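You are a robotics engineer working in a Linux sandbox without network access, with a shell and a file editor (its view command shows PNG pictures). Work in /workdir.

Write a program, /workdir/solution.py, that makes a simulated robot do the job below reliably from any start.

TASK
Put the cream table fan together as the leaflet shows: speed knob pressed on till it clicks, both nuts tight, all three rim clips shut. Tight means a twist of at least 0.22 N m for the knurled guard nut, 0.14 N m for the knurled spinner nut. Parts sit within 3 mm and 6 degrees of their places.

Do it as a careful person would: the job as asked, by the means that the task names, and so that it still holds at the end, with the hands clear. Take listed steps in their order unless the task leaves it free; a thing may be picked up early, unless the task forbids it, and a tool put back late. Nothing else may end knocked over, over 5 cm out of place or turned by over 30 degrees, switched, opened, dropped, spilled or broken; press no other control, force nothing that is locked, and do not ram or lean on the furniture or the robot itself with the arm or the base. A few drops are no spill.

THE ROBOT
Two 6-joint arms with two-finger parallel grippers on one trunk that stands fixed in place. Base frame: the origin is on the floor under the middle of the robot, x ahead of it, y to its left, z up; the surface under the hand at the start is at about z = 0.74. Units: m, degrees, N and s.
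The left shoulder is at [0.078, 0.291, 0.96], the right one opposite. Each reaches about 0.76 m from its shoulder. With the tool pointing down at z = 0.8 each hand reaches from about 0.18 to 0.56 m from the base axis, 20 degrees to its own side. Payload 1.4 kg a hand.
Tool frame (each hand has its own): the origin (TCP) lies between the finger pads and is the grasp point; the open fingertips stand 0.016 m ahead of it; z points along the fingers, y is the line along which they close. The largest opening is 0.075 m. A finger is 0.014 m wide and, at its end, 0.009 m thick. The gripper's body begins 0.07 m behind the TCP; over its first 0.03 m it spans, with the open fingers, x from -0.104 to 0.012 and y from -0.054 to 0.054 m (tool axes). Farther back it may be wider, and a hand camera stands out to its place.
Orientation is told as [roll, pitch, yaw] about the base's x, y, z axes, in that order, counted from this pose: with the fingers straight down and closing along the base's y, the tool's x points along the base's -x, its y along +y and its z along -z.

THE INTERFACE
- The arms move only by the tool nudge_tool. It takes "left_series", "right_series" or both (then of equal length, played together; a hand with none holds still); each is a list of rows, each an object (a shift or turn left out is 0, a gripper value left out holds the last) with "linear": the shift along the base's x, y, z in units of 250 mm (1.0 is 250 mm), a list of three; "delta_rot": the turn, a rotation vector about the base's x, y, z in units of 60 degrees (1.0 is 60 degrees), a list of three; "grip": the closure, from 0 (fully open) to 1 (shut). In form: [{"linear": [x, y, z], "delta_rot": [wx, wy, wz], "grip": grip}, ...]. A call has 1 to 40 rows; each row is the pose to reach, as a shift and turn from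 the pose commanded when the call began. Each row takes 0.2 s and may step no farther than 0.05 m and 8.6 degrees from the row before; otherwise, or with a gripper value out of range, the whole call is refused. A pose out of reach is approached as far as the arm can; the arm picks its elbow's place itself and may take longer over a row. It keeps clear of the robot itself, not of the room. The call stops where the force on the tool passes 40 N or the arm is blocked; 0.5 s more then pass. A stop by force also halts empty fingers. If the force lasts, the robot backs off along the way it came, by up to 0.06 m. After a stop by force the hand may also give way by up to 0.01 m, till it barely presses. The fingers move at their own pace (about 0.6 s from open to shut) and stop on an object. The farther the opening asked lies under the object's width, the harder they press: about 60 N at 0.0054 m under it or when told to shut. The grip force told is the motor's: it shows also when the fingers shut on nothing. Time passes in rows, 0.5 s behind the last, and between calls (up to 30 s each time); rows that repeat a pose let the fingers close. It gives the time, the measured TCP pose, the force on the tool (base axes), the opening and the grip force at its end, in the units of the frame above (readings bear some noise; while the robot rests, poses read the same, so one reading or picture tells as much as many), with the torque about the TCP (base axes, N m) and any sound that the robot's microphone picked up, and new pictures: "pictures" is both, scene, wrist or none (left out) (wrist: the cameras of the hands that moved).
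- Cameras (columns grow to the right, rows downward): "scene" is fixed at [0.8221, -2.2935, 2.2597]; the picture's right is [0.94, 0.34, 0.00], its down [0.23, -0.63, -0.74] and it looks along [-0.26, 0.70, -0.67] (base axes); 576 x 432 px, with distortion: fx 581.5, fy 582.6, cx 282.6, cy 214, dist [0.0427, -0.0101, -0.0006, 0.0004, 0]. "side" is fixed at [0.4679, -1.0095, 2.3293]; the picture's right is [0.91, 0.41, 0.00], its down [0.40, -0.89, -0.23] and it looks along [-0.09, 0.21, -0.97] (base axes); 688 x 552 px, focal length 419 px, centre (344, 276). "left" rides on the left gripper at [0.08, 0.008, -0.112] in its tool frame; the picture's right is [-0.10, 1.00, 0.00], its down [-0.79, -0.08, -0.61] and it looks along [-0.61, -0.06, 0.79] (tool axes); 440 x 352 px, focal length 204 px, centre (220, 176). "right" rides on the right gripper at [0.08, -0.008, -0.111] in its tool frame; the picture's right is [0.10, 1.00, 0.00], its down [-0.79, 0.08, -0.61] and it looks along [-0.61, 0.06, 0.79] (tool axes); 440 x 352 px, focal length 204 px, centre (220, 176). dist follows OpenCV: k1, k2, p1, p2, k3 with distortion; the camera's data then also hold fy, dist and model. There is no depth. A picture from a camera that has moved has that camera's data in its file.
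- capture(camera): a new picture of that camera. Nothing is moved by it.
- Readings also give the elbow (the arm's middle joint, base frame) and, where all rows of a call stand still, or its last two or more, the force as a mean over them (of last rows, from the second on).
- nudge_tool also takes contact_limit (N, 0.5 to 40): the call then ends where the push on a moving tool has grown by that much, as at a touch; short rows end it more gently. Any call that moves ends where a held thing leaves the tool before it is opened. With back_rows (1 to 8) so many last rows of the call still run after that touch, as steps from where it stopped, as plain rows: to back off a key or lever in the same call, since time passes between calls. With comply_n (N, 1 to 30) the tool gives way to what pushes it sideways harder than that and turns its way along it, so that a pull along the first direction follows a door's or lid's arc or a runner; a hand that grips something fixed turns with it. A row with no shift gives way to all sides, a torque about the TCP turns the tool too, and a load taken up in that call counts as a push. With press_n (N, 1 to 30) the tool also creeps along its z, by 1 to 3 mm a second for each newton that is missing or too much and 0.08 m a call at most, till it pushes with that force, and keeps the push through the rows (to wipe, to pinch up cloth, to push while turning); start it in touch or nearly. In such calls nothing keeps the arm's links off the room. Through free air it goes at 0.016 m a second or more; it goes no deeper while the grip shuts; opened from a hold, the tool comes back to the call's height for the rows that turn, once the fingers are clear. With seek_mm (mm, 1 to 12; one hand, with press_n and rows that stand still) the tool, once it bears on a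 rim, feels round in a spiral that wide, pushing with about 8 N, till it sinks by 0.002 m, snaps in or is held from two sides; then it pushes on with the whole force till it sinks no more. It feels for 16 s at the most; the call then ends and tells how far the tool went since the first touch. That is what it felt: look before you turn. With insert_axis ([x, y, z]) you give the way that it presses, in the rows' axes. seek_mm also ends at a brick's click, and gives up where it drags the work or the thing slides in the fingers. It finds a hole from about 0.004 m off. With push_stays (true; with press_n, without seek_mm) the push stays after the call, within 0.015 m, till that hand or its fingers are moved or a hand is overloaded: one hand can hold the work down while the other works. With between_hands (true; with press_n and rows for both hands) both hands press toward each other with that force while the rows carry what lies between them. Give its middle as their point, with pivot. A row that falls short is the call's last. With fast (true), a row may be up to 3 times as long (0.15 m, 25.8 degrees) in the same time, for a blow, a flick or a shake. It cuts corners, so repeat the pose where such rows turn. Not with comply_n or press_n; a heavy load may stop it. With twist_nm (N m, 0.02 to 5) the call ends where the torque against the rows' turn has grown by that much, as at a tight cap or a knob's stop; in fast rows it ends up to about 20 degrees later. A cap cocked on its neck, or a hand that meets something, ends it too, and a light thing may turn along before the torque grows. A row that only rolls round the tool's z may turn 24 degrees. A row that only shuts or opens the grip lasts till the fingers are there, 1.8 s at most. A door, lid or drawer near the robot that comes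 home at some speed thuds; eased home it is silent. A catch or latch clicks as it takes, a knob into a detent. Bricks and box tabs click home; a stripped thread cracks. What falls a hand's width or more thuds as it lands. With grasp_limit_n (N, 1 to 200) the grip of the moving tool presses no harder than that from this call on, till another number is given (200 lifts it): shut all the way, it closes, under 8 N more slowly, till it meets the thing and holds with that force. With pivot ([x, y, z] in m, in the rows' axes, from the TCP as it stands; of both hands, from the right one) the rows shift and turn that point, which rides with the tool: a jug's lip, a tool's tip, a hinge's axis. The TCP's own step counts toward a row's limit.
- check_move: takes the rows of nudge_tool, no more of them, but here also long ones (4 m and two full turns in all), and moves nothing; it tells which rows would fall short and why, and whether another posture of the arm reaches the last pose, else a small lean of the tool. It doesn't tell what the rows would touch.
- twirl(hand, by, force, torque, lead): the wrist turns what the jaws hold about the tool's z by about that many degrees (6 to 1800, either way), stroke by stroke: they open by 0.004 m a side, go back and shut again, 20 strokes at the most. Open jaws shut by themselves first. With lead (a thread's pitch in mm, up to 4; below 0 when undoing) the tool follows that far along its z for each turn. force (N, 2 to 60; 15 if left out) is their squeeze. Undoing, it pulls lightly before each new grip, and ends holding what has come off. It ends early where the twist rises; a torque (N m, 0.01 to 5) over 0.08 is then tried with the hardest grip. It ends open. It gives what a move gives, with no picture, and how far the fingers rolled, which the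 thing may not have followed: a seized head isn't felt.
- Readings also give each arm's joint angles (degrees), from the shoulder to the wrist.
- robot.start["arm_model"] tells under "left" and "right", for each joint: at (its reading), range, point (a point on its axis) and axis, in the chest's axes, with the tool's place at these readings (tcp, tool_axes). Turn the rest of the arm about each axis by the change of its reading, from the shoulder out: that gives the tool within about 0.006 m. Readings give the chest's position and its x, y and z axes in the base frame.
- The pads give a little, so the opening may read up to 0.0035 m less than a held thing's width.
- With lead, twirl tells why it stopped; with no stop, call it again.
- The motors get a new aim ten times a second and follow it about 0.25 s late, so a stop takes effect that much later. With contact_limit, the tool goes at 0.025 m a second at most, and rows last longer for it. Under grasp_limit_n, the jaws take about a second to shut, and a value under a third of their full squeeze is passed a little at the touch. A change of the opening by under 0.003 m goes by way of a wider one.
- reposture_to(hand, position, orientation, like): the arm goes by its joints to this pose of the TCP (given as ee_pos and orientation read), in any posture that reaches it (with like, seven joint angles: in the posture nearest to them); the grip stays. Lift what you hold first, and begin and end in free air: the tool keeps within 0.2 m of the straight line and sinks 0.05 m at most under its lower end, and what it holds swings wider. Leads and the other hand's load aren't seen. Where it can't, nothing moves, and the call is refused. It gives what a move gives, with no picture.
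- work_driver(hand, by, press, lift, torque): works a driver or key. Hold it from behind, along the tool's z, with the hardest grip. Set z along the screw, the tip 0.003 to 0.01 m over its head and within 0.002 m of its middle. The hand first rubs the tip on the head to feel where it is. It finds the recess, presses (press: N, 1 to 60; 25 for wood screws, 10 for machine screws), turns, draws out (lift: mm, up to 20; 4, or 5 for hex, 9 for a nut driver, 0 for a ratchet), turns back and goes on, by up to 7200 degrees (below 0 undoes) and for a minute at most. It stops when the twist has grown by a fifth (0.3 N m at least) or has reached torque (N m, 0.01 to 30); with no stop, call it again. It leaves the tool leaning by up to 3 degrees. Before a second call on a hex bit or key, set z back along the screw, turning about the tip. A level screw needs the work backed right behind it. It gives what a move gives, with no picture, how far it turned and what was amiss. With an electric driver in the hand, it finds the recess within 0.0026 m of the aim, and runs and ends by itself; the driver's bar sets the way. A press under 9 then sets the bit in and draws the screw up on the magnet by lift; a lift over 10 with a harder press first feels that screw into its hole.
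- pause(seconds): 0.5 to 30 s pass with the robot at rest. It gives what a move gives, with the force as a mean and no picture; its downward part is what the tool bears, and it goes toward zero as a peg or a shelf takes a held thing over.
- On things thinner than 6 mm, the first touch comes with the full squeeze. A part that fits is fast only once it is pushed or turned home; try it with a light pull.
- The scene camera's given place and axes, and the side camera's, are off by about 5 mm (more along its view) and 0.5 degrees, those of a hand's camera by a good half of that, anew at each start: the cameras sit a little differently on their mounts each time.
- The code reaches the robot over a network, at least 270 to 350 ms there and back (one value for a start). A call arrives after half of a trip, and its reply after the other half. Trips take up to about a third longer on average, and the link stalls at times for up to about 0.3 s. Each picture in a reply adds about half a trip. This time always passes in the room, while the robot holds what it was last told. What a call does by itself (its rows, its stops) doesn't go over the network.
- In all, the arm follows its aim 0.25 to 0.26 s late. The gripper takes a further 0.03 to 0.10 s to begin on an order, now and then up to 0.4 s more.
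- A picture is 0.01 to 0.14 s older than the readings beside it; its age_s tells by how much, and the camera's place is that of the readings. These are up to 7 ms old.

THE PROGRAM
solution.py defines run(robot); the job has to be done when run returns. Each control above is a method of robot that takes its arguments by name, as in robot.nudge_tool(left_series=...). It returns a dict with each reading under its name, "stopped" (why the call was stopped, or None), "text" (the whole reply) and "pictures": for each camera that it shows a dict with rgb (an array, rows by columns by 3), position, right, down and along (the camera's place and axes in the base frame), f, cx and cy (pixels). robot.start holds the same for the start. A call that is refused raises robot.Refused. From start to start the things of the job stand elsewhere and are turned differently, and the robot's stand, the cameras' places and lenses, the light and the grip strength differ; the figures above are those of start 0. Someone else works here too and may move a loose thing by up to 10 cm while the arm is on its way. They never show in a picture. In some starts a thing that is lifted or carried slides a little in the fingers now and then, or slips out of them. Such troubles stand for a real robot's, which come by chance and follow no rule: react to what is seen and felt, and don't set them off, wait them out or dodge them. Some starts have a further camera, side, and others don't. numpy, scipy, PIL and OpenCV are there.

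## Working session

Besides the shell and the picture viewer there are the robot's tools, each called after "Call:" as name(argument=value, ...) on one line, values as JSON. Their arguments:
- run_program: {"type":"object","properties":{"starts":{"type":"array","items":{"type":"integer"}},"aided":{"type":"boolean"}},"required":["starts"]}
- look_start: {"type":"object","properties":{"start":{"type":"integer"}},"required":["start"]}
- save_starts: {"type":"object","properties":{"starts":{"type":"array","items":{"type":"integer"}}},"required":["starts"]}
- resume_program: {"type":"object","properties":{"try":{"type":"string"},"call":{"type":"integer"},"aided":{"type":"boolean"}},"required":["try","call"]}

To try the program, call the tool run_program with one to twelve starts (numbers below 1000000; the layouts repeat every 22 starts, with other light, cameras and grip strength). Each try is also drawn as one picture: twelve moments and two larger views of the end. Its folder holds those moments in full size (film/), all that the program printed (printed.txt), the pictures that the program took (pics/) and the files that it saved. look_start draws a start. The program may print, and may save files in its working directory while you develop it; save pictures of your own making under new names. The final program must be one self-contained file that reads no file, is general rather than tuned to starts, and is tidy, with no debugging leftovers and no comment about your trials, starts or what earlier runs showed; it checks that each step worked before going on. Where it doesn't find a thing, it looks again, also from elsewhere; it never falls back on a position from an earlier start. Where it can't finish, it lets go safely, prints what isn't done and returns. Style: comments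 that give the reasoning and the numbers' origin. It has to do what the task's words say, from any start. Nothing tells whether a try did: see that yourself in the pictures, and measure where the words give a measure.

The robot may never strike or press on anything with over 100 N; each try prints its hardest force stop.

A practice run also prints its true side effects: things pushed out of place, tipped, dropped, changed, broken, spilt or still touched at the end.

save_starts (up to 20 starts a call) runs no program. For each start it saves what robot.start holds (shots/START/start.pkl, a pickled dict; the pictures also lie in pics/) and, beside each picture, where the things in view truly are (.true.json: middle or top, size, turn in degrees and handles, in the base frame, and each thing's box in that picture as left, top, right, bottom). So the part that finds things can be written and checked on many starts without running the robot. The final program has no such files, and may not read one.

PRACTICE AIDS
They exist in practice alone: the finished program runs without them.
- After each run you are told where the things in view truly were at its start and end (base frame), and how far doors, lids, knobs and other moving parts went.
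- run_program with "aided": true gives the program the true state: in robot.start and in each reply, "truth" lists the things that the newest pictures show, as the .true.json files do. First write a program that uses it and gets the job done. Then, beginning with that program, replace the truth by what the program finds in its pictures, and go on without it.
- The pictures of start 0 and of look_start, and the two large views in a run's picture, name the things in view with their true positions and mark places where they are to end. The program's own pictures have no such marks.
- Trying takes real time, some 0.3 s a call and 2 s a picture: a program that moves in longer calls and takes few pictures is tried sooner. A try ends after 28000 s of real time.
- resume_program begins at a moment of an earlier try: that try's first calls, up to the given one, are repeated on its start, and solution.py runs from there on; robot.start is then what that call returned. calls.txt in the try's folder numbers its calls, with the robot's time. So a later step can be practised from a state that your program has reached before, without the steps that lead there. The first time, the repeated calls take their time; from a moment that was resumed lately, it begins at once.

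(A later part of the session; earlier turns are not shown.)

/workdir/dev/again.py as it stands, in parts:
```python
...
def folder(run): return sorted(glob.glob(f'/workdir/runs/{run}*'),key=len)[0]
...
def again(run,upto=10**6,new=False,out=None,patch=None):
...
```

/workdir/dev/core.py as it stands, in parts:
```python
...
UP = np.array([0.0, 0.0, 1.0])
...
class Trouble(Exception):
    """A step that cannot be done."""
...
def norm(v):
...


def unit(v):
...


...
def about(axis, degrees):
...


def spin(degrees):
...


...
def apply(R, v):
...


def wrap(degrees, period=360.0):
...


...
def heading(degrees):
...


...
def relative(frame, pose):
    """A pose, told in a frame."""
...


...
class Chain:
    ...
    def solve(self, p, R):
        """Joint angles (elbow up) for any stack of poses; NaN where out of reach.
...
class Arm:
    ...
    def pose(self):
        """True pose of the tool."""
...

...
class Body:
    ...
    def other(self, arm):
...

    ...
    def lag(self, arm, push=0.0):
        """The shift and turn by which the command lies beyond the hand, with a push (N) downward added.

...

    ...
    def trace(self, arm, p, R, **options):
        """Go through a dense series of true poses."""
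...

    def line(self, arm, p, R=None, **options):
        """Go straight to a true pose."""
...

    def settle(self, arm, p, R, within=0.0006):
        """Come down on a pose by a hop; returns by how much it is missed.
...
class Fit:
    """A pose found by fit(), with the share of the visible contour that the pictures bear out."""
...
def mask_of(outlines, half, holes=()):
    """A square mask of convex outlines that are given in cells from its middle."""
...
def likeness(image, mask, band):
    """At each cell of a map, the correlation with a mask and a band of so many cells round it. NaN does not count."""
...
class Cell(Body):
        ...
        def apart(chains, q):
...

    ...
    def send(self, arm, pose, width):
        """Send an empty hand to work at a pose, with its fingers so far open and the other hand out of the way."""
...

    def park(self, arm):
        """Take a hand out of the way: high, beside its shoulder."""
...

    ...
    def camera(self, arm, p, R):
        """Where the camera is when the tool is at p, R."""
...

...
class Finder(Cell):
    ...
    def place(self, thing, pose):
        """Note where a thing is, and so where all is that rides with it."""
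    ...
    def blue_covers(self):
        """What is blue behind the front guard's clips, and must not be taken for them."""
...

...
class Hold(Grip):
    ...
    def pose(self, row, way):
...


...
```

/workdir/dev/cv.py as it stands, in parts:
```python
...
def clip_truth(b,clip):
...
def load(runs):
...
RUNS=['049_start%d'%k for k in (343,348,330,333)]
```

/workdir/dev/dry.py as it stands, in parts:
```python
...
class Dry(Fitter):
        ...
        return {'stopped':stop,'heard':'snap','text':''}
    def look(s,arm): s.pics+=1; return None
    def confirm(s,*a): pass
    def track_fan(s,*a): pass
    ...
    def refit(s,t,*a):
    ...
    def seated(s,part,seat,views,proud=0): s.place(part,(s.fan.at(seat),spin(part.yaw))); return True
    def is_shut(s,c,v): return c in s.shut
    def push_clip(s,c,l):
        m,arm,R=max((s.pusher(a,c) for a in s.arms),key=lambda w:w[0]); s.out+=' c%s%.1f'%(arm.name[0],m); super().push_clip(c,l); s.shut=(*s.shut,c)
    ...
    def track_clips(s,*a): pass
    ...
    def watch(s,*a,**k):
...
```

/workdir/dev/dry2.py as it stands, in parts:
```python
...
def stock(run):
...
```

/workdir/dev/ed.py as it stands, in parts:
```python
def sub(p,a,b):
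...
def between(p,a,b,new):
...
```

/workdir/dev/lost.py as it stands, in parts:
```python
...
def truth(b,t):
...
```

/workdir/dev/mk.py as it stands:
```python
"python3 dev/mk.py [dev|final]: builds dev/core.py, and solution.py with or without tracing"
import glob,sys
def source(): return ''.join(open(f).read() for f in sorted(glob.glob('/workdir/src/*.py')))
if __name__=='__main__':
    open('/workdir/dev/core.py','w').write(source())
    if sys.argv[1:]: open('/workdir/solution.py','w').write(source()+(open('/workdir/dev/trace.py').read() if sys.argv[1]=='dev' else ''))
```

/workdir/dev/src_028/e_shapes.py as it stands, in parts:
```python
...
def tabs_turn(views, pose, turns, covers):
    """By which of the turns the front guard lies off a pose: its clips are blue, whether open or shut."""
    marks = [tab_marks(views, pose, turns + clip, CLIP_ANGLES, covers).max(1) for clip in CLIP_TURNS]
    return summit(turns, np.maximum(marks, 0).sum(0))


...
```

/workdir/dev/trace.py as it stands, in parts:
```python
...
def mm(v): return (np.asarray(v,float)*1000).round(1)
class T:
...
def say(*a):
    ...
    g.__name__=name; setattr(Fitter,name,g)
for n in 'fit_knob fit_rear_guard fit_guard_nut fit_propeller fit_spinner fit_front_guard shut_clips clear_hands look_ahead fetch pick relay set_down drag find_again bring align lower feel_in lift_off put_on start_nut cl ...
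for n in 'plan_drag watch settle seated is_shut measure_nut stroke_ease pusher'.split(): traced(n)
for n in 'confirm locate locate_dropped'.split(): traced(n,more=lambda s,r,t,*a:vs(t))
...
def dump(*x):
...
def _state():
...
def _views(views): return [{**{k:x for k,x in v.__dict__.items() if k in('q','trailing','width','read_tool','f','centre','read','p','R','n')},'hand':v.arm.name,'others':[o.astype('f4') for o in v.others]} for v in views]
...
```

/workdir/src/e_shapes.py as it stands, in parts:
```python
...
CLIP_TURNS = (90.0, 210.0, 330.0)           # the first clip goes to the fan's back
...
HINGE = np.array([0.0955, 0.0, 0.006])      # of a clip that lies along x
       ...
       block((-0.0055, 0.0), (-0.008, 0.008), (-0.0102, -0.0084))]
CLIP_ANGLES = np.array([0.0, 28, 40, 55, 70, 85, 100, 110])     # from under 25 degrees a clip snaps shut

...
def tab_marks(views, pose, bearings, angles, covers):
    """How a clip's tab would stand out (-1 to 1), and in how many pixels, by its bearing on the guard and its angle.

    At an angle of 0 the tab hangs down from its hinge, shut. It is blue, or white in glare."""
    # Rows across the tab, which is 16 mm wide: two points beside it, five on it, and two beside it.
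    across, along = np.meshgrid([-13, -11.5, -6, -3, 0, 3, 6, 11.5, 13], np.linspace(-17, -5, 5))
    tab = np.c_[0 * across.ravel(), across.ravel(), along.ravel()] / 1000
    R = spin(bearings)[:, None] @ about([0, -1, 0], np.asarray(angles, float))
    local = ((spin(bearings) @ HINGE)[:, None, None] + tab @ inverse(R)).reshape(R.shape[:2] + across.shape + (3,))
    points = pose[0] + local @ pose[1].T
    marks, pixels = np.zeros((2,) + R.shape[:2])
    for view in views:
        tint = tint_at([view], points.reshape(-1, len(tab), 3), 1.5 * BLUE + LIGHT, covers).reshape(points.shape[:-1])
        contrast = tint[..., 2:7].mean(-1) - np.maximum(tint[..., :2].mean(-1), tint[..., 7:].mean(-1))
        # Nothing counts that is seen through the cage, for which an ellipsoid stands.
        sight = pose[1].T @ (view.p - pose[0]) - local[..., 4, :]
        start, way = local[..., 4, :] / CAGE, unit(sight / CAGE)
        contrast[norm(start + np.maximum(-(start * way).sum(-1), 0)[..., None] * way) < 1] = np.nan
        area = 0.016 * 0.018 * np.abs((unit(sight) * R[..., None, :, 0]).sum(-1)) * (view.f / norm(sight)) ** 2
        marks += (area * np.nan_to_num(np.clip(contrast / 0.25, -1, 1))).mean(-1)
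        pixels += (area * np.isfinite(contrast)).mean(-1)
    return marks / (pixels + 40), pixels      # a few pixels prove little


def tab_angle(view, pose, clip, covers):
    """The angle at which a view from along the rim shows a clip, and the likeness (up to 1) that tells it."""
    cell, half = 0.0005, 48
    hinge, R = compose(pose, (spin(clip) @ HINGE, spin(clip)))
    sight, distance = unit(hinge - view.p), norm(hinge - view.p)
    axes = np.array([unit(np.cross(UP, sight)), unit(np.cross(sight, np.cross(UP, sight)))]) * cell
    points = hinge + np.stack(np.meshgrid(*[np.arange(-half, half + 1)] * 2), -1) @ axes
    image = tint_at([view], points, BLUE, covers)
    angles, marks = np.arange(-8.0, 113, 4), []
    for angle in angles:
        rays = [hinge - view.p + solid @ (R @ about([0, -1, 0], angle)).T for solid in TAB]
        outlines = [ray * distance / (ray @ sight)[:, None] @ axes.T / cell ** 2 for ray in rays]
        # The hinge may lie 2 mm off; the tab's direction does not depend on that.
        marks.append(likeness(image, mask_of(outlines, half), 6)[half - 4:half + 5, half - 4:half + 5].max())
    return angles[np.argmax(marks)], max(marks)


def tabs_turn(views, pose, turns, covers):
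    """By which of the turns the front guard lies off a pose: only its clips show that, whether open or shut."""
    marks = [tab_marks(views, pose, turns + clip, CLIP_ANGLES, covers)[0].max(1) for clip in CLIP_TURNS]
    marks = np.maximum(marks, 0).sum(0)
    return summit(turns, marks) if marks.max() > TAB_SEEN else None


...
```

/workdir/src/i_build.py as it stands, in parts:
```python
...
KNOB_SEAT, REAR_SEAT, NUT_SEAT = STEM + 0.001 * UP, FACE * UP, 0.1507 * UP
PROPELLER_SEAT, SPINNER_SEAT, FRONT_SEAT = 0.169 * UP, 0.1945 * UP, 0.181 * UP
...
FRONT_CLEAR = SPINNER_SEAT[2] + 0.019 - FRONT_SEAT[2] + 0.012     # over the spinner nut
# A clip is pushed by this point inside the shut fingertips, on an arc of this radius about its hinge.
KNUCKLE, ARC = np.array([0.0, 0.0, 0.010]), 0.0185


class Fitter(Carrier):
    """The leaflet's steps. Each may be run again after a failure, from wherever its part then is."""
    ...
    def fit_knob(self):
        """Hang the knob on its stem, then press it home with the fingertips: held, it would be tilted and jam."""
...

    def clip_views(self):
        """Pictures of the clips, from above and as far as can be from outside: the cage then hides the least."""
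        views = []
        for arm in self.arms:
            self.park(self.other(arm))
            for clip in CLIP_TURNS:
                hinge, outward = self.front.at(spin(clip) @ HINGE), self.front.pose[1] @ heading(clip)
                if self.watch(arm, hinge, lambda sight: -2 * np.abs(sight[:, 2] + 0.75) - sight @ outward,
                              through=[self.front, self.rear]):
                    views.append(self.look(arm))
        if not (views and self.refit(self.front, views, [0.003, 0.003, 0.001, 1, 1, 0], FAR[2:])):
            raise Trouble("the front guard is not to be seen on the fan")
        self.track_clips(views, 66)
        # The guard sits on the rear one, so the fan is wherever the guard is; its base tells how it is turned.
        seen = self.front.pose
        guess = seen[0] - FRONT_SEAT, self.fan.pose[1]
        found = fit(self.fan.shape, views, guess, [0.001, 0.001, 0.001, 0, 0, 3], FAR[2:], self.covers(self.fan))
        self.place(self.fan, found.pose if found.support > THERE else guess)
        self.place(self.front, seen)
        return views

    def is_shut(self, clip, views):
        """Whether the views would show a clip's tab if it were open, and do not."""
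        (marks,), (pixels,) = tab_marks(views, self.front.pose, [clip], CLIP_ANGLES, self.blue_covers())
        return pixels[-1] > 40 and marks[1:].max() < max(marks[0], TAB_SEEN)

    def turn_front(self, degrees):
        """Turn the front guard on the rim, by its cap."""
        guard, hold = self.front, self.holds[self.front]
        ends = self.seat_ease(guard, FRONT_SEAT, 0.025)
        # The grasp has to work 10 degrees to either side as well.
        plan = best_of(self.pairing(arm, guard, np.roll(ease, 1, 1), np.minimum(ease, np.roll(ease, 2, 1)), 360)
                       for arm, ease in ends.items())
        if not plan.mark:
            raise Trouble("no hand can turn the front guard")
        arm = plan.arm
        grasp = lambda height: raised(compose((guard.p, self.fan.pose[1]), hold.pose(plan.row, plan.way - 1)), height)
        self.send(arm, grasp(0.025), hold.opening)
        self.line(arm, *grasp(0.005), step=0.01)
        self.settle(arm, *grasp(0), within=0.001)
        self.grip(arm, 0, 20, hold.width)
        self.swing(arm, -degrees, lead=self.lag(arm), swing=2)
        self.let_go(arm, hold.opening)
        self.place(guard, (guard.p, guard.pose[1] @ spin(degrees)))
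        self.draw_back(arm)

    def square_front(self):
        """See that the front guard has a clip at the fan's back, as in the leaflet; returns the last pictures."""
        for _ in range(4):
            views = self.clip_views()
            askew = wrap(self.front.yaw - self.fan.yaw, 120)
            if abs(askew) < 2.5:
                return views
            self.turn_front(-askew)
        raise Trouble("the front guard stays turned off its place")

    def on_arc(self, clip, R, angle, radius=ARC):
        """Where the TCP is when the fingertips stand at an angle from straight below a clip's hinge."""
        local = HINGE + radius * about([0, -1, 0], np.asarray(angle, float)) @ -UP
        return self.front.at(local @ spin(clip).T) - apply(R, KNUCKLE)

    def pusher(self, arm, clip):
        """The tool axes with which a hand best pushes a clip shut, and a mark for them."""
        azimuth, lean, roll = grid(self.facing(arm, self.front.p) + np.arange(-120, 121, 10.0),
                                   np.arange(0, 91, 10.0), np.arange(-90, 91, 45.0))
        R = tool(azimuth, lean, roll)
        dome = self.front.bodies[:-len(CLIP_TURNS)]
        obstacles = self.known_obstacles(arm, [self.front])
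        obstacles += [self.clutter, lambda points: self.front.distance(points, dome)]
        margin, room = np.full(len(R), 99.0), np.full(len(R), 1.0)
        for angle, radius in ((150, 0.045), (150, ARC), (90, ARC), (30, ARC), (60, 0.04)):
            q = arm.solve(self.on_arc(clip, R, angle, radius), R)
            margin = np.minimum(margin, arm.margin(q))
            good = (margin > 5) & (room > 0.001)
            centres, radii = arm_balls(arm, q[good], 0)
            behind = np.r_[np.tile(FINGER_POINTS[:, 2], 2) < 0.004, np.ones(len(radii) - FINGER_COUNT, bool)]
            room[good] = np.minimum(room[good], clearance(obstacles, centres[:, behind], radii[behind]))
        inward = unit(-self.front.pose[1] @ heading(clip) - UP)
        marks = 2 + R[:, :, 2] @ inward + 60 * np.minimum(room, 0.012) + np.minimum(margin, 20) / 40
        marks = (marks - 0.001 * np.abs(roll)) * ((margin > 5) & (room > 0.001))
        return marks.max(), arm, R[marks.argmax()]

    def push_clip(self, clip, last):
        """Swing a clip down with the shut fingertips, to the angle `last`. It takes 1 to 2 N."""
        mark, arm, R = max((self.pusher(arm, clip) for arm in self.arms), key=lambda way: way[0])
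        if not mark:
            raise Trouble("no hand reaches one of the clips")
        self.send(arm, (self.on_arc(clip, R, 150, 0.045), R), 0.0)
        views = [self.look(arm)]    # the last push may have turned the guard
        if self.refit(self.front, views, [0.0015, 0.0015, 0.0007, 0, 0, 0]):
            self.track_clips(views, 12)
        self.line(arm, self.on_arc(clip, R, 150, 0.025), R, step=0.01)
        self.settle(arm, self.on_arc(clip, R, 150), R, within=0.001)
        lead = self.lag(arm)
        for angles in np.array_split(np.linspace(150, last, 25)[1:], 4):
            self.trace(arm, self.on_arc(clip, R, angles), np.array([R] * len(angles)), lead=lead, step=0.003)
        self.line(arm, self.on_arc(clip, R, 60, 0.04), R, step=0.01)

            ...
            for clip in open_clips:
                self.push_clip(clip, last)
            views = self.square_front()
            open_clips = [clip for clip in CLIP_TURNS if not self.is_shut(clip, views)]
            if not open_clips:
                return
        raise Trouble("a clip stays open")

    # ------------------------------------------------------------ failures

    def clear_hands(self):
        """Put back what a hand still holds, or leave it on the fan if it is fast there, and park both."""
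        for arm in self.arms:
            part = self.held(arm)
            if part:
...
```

```bash
cd /workdir; export OMP_NUM_THREADS=1 OPENBLAS_NUM_THREADS=1; python3 - <<'E'
import sys; sys.path.insert(0,'dev')
from ed import *
sub('e_shapes.py','# from under 25 degrees a clip snaps shut','# a clip swings from 0 (shut) to 110 degrees')
sub('e_shapes.py','''"""How a clip's tab would stand out (-1 to 1), and in how many pixels, by its bearing on the guard and its angle.''','''"""How a clip's tab would stand out (-1 to 1), by its bearing on the guard and its angle.''')
sub('e_shapes.py','return marks / (pixels + 40), pixels      #','return marks / (pixels + 40)      #')
sub('e_shapes.py','CLIP_ANGLES, covers)[0].max(1) for','CLIP_ANGLES, covers).max(1) for')
sub('e_shapes.py','''        # The hinge may lie 2 mm off; the tab's direction does not depend on that.
        marks.append(likeness(image, mask_of(outlines, half), 6)[half - 4:half + 5, half - 4:half + 5].max())''','''        # The hinge may lie 3 mm off; the tab's direction does not depend on that.
        marks.append(likeness(image, mask_of(outlines, half), 6)[half - 6:half + 7, half - 6:half + 7].max())''')
between('i_build.py','    def clip_views(self):','        views = []','''    def find_clips(self):
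        """See how the front guard is turned: from above and as far as can be from outside the cage hides the least."""
''')
between('i_build.py','        self.place(self.front, seen)\n','    def turn_front','''        self.place(self.front, seen)

    def is_shut(self, clip):
        """Whether a hand sees a clip shut. It may also rest on the rim, at 15 to 25 degrees, and only a look along
        the rim tells the two apart."""
        hinge, outward = self.front.at(spin(clip) @ HINGE), self.front.pose[1] @ heading(clip)
        for dip in (0.1, 0.35):     # in case something blue stands behind it
            for arm in sorted(self.arms, key=lambda arm: abs(unit(hinge - arm.shoulder) @ outward)):
                self.park(self.other(arm))
                if self.watch(arm, hinge, lambda sight: -4 * np.abs(sight @ outward) - 2 * np.abs(sight[:, 2] + dip),
                              (0.13, 0.16, 0.2, 0.25), [self.front, self.rear]):
                    view = self.look(arm)
                    angle, alike = tab_angle(view, self.front.pose, clip, self.blue_covers())
                    # A tab in plain sight is alike by 0.6 to 0.85, and a hidden one by under 0.4.
                    if alike > 0.5 and abs(unit(hinge - view.p) @ outward) < 0.35:
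                        return angle < 10
        return False

''')
between('i_build.py','    def square_front(self):','    def pusher(','''    def square_front(self):
        """See that the front guard has a clip at the fan's back, as in the leaflet."""
        for _ in range(4):
            self.find_clips()
            askew = wrap(self.front.yaw - self.fan.yaw, 120)
            if abs(askew) < 2.5:
                return
            self.turn_front(-askew)
        raise Trouble("the front guard stays turned off its place")

    def by_clip(self, clip, R, spot):
        """Where the TCP is when the fingertips stand at a spot, which counts from a clip's hinge (x outward)."""
        return self.front.at((HINGE + spot) @ spin(clip).T) - apply(R, KNUCKLE)

''')
sub('i_build.py','''        for angle, radius in ((150, 0.045), (150, ARC), (90, ARC), (30, ARC), (60, 0.04)):
            q = arm.solve(self.on_arc(clip, R, angle, radius), R)''','''        for spot in (on_arc(150, 0.045), on_arc(150), on_arc(90), on_arc(35, 0.016), on_arc(60, 0.04)):
            q = arm.solve(self.by_clip(clip, R, spot), R)''')
between('i_build.py','    def push_clip(self, clip, last):','    # ------------------------------------------------------------ failures','''    def push_clip(self, clip, reach):
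        """Swing a clip down with the shut fingertips, and press it in till they are `reach` outside its hinge.

        It takes 1 to 2 N. They meet the shut clip at 9 mm; 11 mm more begin to shove the fan."""
        mark, arm, R = max((self.pusher(arm, clip) for arm in self.arms), key=lambda way: way[0])
        if not mark:
            raise Trouble("no hand reaches one of the clips")
        at = lambda spot: self.by_clip(clip, R, spot)
        self.send(arm, (at(on_arc(150, 0.045)), R), 0.0)
        views = [self.look(arm)]    # the last push may have turned the guard
        if self.refit(self.front, views, [0.0015, 0.0015, 0.0007, 0, 0, 0]):
            self.track_clips(views, 12)
        self.line(arm, at(on_arc(150, 0.025)), R, step=0.01)
        self.settle(arm, at(on_arc(150)), R, within=0.001)
        shift, swing = self.lag(arm)
        for angles in np.array_split(np.linspace(150, 45, 22)[1:], 3):
            self.trace(arm, at(on_arc(angles)), np.array([R] * len(angles)), lead=(shift, swing), step=0.003)
        spot = on_arc(45)
        for spot[0] in np.linspace(spot[0], reach, 4)[1:]:
            # Where its joints turn back a stretched arm sinks by up to 7 mm, which would take it past the tab's end.
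            shift = shift + 0.7 * (at(spot) - arm.pose()[0]) * UP
            self.trace(arm, at(spot)[None], R[None], lead=(shift, swing), step=0.003)
        self.line(arm, at(on_arc(60, 0.04)), R, step=0.01)

    def shut_clips(self):
        self.square_front()
        open_clips = CLIP_TURNS
        for reach in (0.004, 0.001, -0.002):
            for clip in open_clips:
                self.push_clip(clip, reach)
            self.square_front()
            open_clips = [clip for clip in CLIP_TURNS if not self.is_shut(clip)]
            if not open_clips:
                return
        raise Trouble("a clip stays open")

''')
sub('i_build.py','''# A clip is pushed by this point inside the shut fingertips, on an arc of this radius about its hinge.
KNUCKLE, ARC = np.array([0.0, 0.0, 0.010]), 0.0185
''','''KNUCKLE = np.array([0.0, 0.0, 0.010])       # a clip is pushed by this point inside the shut fingertips


def on_arc(angle, radius=0.0185):
    """A spot at an angle from straight below a clip's hinge. At this radius the fingertips meet the tab's end."""
    return radius * about([0, -1, 0], np.asarray(angle, float)) @ -UP
''')
E
grep -n "clip_views\|ARC\b\|tab_marks" src/*.py dev/trace.py dev/dry.py; sed -i 's/clip_views turn_front/find_clips is_shut turn_front/; s/settle seated is_shut measure_nut/settle seated measure_nut/' dev/trace.py
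cat >> dev/trace.py <<'E'
_ta=tab_angle
def tab_angle(view,pose,clip,covers):
    r=_ta(view,pose,clip,covers); h=pose[0]+pose[1]@spin(clip)@HINGE; t=''
    if T.frame:
        a,sh=T.frame; d,n=min((norm(spin(a)@np.array(x['pivot'])+sh-h),n) for n,x in T.truth.items() if 'clip' in n); t='true %s %s'%(T.truth[n]['now'],n in T.fresh)
    say('TAB',clip,view.arm.name,'sight',(spin(-clip)@pose[1].T@unit(h-view.p)).round(2),'d%.2f'%norm(h-view.p),'angle %d alike %.2f'%r,t); dump('view',('check',clip,'side'),_views([view]),None,None,_state())
    return r
_tr=Fitter.trace; _pc=Fitter.push_clip; T.clip=None
def _t(s,arm,p,R,**k):
    r=_tr(s,arm,p,R,**k)
    if T.clip is not None and len(p) in(1,7):
        p,R=arm.pose(); say('KNUCKLE',mm(spin(-T.clip)@relative(s.front.pose,(p+R@KNUCKLE,np.eye(3)))[0]-HINGE),'F',r[arm.name+'_wrist_force'])
    return r
def _p(s,clip,reach):
    T.clip=clip
    try: return _pc(s,clip,reach)
    finally: T.clip=None
Fitter.trace=_t; Fitter.push_clip=_p
E
python3 - <<'E'
s=open('/workdir/dev/dry.py').read()
s=s.replace("    def is_shut(s,c,v): return c in s.shut\n","""    def is_shut(s,c):
        def ta(v,pose,clip,covers):
            h=s.front.at(spin(clip)@HINGE); d=spin(-clip)@pose[1].T@unit(h-v.p); s.out+=' V%s(%.2f,%.2f,%.2f)'%(v.arm.name[0],d[0],d[2],norm(h-v.p)); return 0,0.8
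        core.tab_angle=ta; return super().is_shut(c) and c in s.shut
""").replace("    def look(s,arm): s.pics+=1; return None","    def look(s,arm):\n        import types; s.pics+=1; return types.SimpleNamespace(arm=arm,p=s.camera(arm,*arm.pose())[0])")
open('/workdir/dev/dry.py','w').write(s)
E
python3 dev/mk.py; cat > dev/dry4.py <<'E'
"dry4.py RUN ...: only the clips, from a run's real stock"
import sys; sys.path.insert(0,'/workdir/dev')
from dry2 import *
core.fit=lambda *a,**k:Fit(None,0)
for a in sys.argv[1:]:
    b=stock(a); t0=time.time()
    for t,seat in ((b.knob,KNOB_SEAT),(b.rear,REAR_SEAT),(b.nut,NUT_SEAT),(b.propeller,PROPELLER_SEAT),(b.spinner,SPINNER_SEAT),(b.front,FRONT_SEAT)):
        t.pose=(b.fan.at(seat),b.fan.pose[1]); t.on_fan=(seat,np.eye(3))
    try: b.shut_clips(); b.clear_hands()
    except Trouble as e: b.out+=' !!! '+str(e)
    print(a,b.fan.p.round(2)[:2],round(b.fan.yaw),b.out,'| %d calls %d pics %ds'%(b.calls,b.pics,time.time()-t0),flush=True)
E
(python3 dev/dry4.py $(sed -n 1p dev/all22.txt) > /tmp/d1.txt 2>&1 &  python3 dev/dry4.py $(sed -n 2p dev/all22.txt) > /tmp/d2.txt 2>&1; wait); cat /tmp/d1.txt /tmp/d2.txt
```

```text
src/e_shapes.py:158:def tab_marks(views, pose, bearings, angles, covers):
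src/e_shapes.py:201:    marks = [tab_marks(views, pose, turns + clip, CLIP_ANGLES, covers).max(1) for clip in CLIP_TURNS]
dev/trace.py:77:for n in 'fit_knob fit_rear_guard fit_guard_nut fit_propeller fit_spinner fit_front_guard shut_clips clear_hands look_ahead fetch pick relay set_down drag find_again bring align lower feel_in lift_off put_on start_nut clip_views turn_front push_clip pick_out put_back touch shift make_room'.split(): traced(n,True)
034_start22 [ 0.45 -0.04] -41  cl3.9 cl4.1 cr4.1 Vl(0.05,-0.07,0.16) Vr(0.05,-0.19,0.16) Vr(0.05,-0.07,0.13) | 83 calls 18 pics 23s
034_start1 [ 0.44 -0.05] -44  cl3.8 cl4.1 cr4.1 Vl(0.08,-0.07,0.16) Vr(0.01,-0.09,0.16) Vr(0.02,-0.07,0.13) | 81 calls 18 pics 20s
034_start134 [ 0.44 -0.05] -39  cl4.0 cr4.1 cr4.1 Vl(-0.00,-0.07,0.13) Vr(0.01,-0.06,0.20) Vr(-0.03,-0.06,0.20) | 79 calls 18 pics 21s
034_start135 [ 0.56 -0.13] -44  cl3.3 cr4.2 cr3.9 Vl(0.07,-0.07,0.13) Vr(0.01,-0.06,0.20) Vr(0.02,-0.07,0.13) | 83 calls 18 pics 16s
038_start158 [ 0.45 -0.08] -55  cl3.6 cl4.2 cr4.1 Vl(0.01,-0.07,0.16) Vr(0.03,-0.05,0.16) Vr(-0.02,-0.05,0.20) | 89 calls 18 pics 18s
034_start137 [ 0.42 -0.03] -38  cl4.0 cl4.1 cr4.1 Vl(-0.00,-0.07,0.16) Vr(-0.02,-0.09,0.20) Vr(0.05,-0.07,0.13) | 79 calls 18 pics 17s
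034_start138 [ 0.45 -0.04] -49  cl3.7 cl4.2 cr4.1 Vl(-0.02,-0.07,0.16) Vr(0.00,-0.05,0.16) Vr(-0.01,-0.05,0.20) | 79 calls 18 pics 20s
034_start139 [ 0.48 -0.07] -39  cl3.9 cr4.2 cr4.0 Vl(0.00,-0.07,0.13) Vr(0.04,-0.09,0.16) Vr(-0.06,-0.07,0.13) | 87 calls 18 pics 23s
034_start140 [ 0.49 -0.08] -46  cl3.6 cr4.2 cr4.1 Vl(-0.01,-0.06,0.20) Vr(0.02,-0.06,0.16) Vr(0.07,-0.07,0.13) | 83 calls 18 pics 23s
034_start31 [ 0.5  -0.09] -49  cl3.6 cl4.2 cr4.1 Vl(-0.06,-0.07,0.13) Vr(-0.06,-0.09,0.16) Vr(0.05,-0.07,0.16) | 81 calls 18 pics 22s
038_start164 [ 0.47 -0.07] 140  cr4.2 cr2.8 cl4.2 Vl(0.01,-0.06,0.20) Vr(-0.03,-0.09,0.25) Vr(0.04,-0.07,0.20) | 72 calls 18 pics 19s
038_start165 [ 0.48 -0.07] -42  cl3.8 cl4.2 cr4.1 Vl(0.06,-0.07,0.16) Vr(-0.01,-0.06,0.20) Vr(-0.02,-0.06,0.20) | 79 calls 18 pics 19s
034_start144 [ 0.51 -0.04] -53  cl3.4 cr4.2 cr4.1 Vl(0.08,-0.07,0.13) Vr(-0.02,-0.06,0.16) Vr(-0.03,-0.06,0.20) | 79 calls 18 pics 16s
038_start167 [ 0.52 -0.13] -34  cl3.9 cl4.2 cr3.8 Vl(-0.03,-0.05,0.20) Vl(0.02,-0.09,0.16) Vr(-0.05,-0.07,0.16) | 83 calls 18 pics 18s
038_start168 [ 0.45 -0.06] -49  cl3.7 cl4.1 cr4.1 Vl(0.02,-0.05,0.20) Vr(-0.05,-0.19,0.16) Vr(-0.04,-0.07,0.13) | 81 calls 18 pics 19s
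038_start169 [ 0.46 -0.02] -40  cl3.9 cl4.1 cr4.1 Vl(0.07,-0.07,0.16) Vr(0.04,-0.06,0.20) Vr(0.05,-0.07,0.16) | 81 calls 18 pics 19s
038_start170 [ 0.46 -0.03] -42  cl3.8 cl4.1 cr4.1 Vl(-0.02,-0.05,0.20) Vr(-0.02,-0.09,0.20) Vr(0.02,-0.07,0.16) | 79 calls 18 pics 16s
038_start171 [ 0.54 -0.14] -46  cl3.5 cl4.2 cr4.0 Vl(0.09,-0.07,0.13) Vr(-0.03,-0.09,0.16) Vr(-0.02,-0.07,0.16) | 81 calls 18 pics 18s
038_start128 [ 0.53 -0.14] -40  cl3.7 cr4.2 cr3.9 Vl(-0.03,-0.21,0.16) Vl(0.00,-0.05,0.20) Vr(0.09,-0.07,0.13) | 83 calls 18 pics 16s
038_start173 [ 0.46 -0.05] -52  cl3.6 cl4.2 cr4.1 Vl(0.02,-0.07,0.13) Vr(0.01,-0.05,0.16) Vr(-0.03,-0.05,0.20) | 83 calls 18 pics 24s
038_start174 [ 0.5  -0.13] -41  cl3.8 cr4.2 cr3.9 Vl(-0.03,-0.07,0.16) Vr(0.02,-0.05,0.20) Vr(0.04,-0.07,0.13) | 79 calls 18 pics 23s
038_start131 [ 0.46 -0.07] 135  cr4.2 cr3.0 cl4.2 Vl(0.07,-0.09,0.16) Vr(0.01,-0.06,0.20) Vr(0.04,-0.06,0.16) | 78 calls 18 pics 25s
```

```bash
cd /workdir; export OMP_NUM_THREADS=1 OPENBLAS_NUM_THREADS=1; python3 - <<'E'
import sys; sys.path.insert(0,'dev')
from ed import *
sub('i_build.py','''        spot = on_arc(45)
        for spot[0] in np.linspace(spot[0], reach, 4)[1:]:''','''        for spot in np.linspace(on_arc(45), [reach, 0, on_arc(45)[2]], 4)[1:]:''')
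E
python3 dev/mk.py; awk 'length>120{print FILENAME": "FNR}' src/*.py; grep -n "fit_knob()" runs/049_start330/trace.txt | head -1; python3 - <<'E'
import sys,io; sys.path.insert(0,'dev')
from again import *
n=next(int(l.split()[0]) for l in open(folder('049_start330')+'/trace.txt') if 'fit_knob()' in l)
out=io.StringIO(); M,b,L=again('049_start330',n,new=True,out=out)
new=[l for l in out.getvalue().split('\n') if ' err' in l][-7:]
old=[l.rstrip() for l in open(folder('049_start330')+'/trace.txt') if ' err' in l and int(l.split()[0])<=n][-7:]
for a,c in zip(new,old): print(a==c,a[:120])
E
python3 - <<'E'
import sys,time; sys.path.insert(0,'/workdir/dev')
from cv import *
A=load(RUNS); res=[]
for r,(t,clip,k),b,vs in A:
    if k=='side':
        v=vs[0]; h=b.front.at(spin(clip)@HINGE); s=spin(-clip)@b.front.pose[1].T@unit(h-v.p)
        if abs(s[0])<0.35: res.append((round(clip_truth(b,clip)),*tab_angle(v,b.front.pose,clip,b.blue_covers())))
print(' '.join('%d>%d(%.2f)'%x for x in sorted(res)))
E
```

```text
76:  71   129 fit_knob()
True   71   129 fan [447.9 -42.9 740. ] y-41.0 t0.0 err[-0.5 -0.5 -0. ] y-0.7 tt0
True   71   129 front guard [275.6  81.4 740. ] y74.9 t0.0 err[ 0.1  0.2 -0. ] y0.2 tt0
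True   71   129 propeller [660.  -10.3 740. ] y-2.5 t0.0 err[ 3.5  1.  -0. ] y-0.2 tt0
True   71   129 rear guard [ 585.  -256.5  740. ] y65.7 t0.0 err[-1.9  1.   0. ] y-1.0 tt0
True   71   129 guard nut [484.  167.8 740. ] y0.0 t0.0 err[-0.  -0.7  0. ] tt0
True   71   129 speed knob [418.2 206.  740. ] y-0.0 t0.0 err[-0.6 -0.6  0. ] tt0
True   71   129 spinner nut [565.9 153.8 740. ] y0.0 t0.0 err[-0.6 -0.3 -0. ] tt0
0>-4(0.51) 0>-4(0.61) 0>-4(0.66) 0>-4(0.66) 0>-4(0.72) 0>-4(0.77) 0>0(0.61) 0>0(0.62) 0>0(0.63) 0>0(0.70) 0>0(0.74) 0>0(0.75) 0>0(0.76) 0>0(0.76) 0>0(0.77) 0>0(0.78) 0>0(0.79) 0>0(0.80) 0>0(0.82) 0>4(0.51) 1>-4(0.67) 1>0(0.80) 18>16(0.79) 18>16(0.82) 18>16(0.86) 18>20(0.75) 19>16(0.64) 19>20(0.75) 21>16(0.77) 21>20(0.62) 21>20(0.72) 21>20(0.76) 21>24(0.73) 23>20(0.74) 23>20(0.77) 23>20(0.81) 23>20(0.82) 25>24(0.71) 25>28(0.66) 26>20(0.77) 26>24(0.75) 26>28(0.68) 27>24(0.73) 27>24(0.78)
```

```bash
cd /workdir; python3 dev/mk.py dev; python3 -c "import solution"
```

```text
(no output)
```

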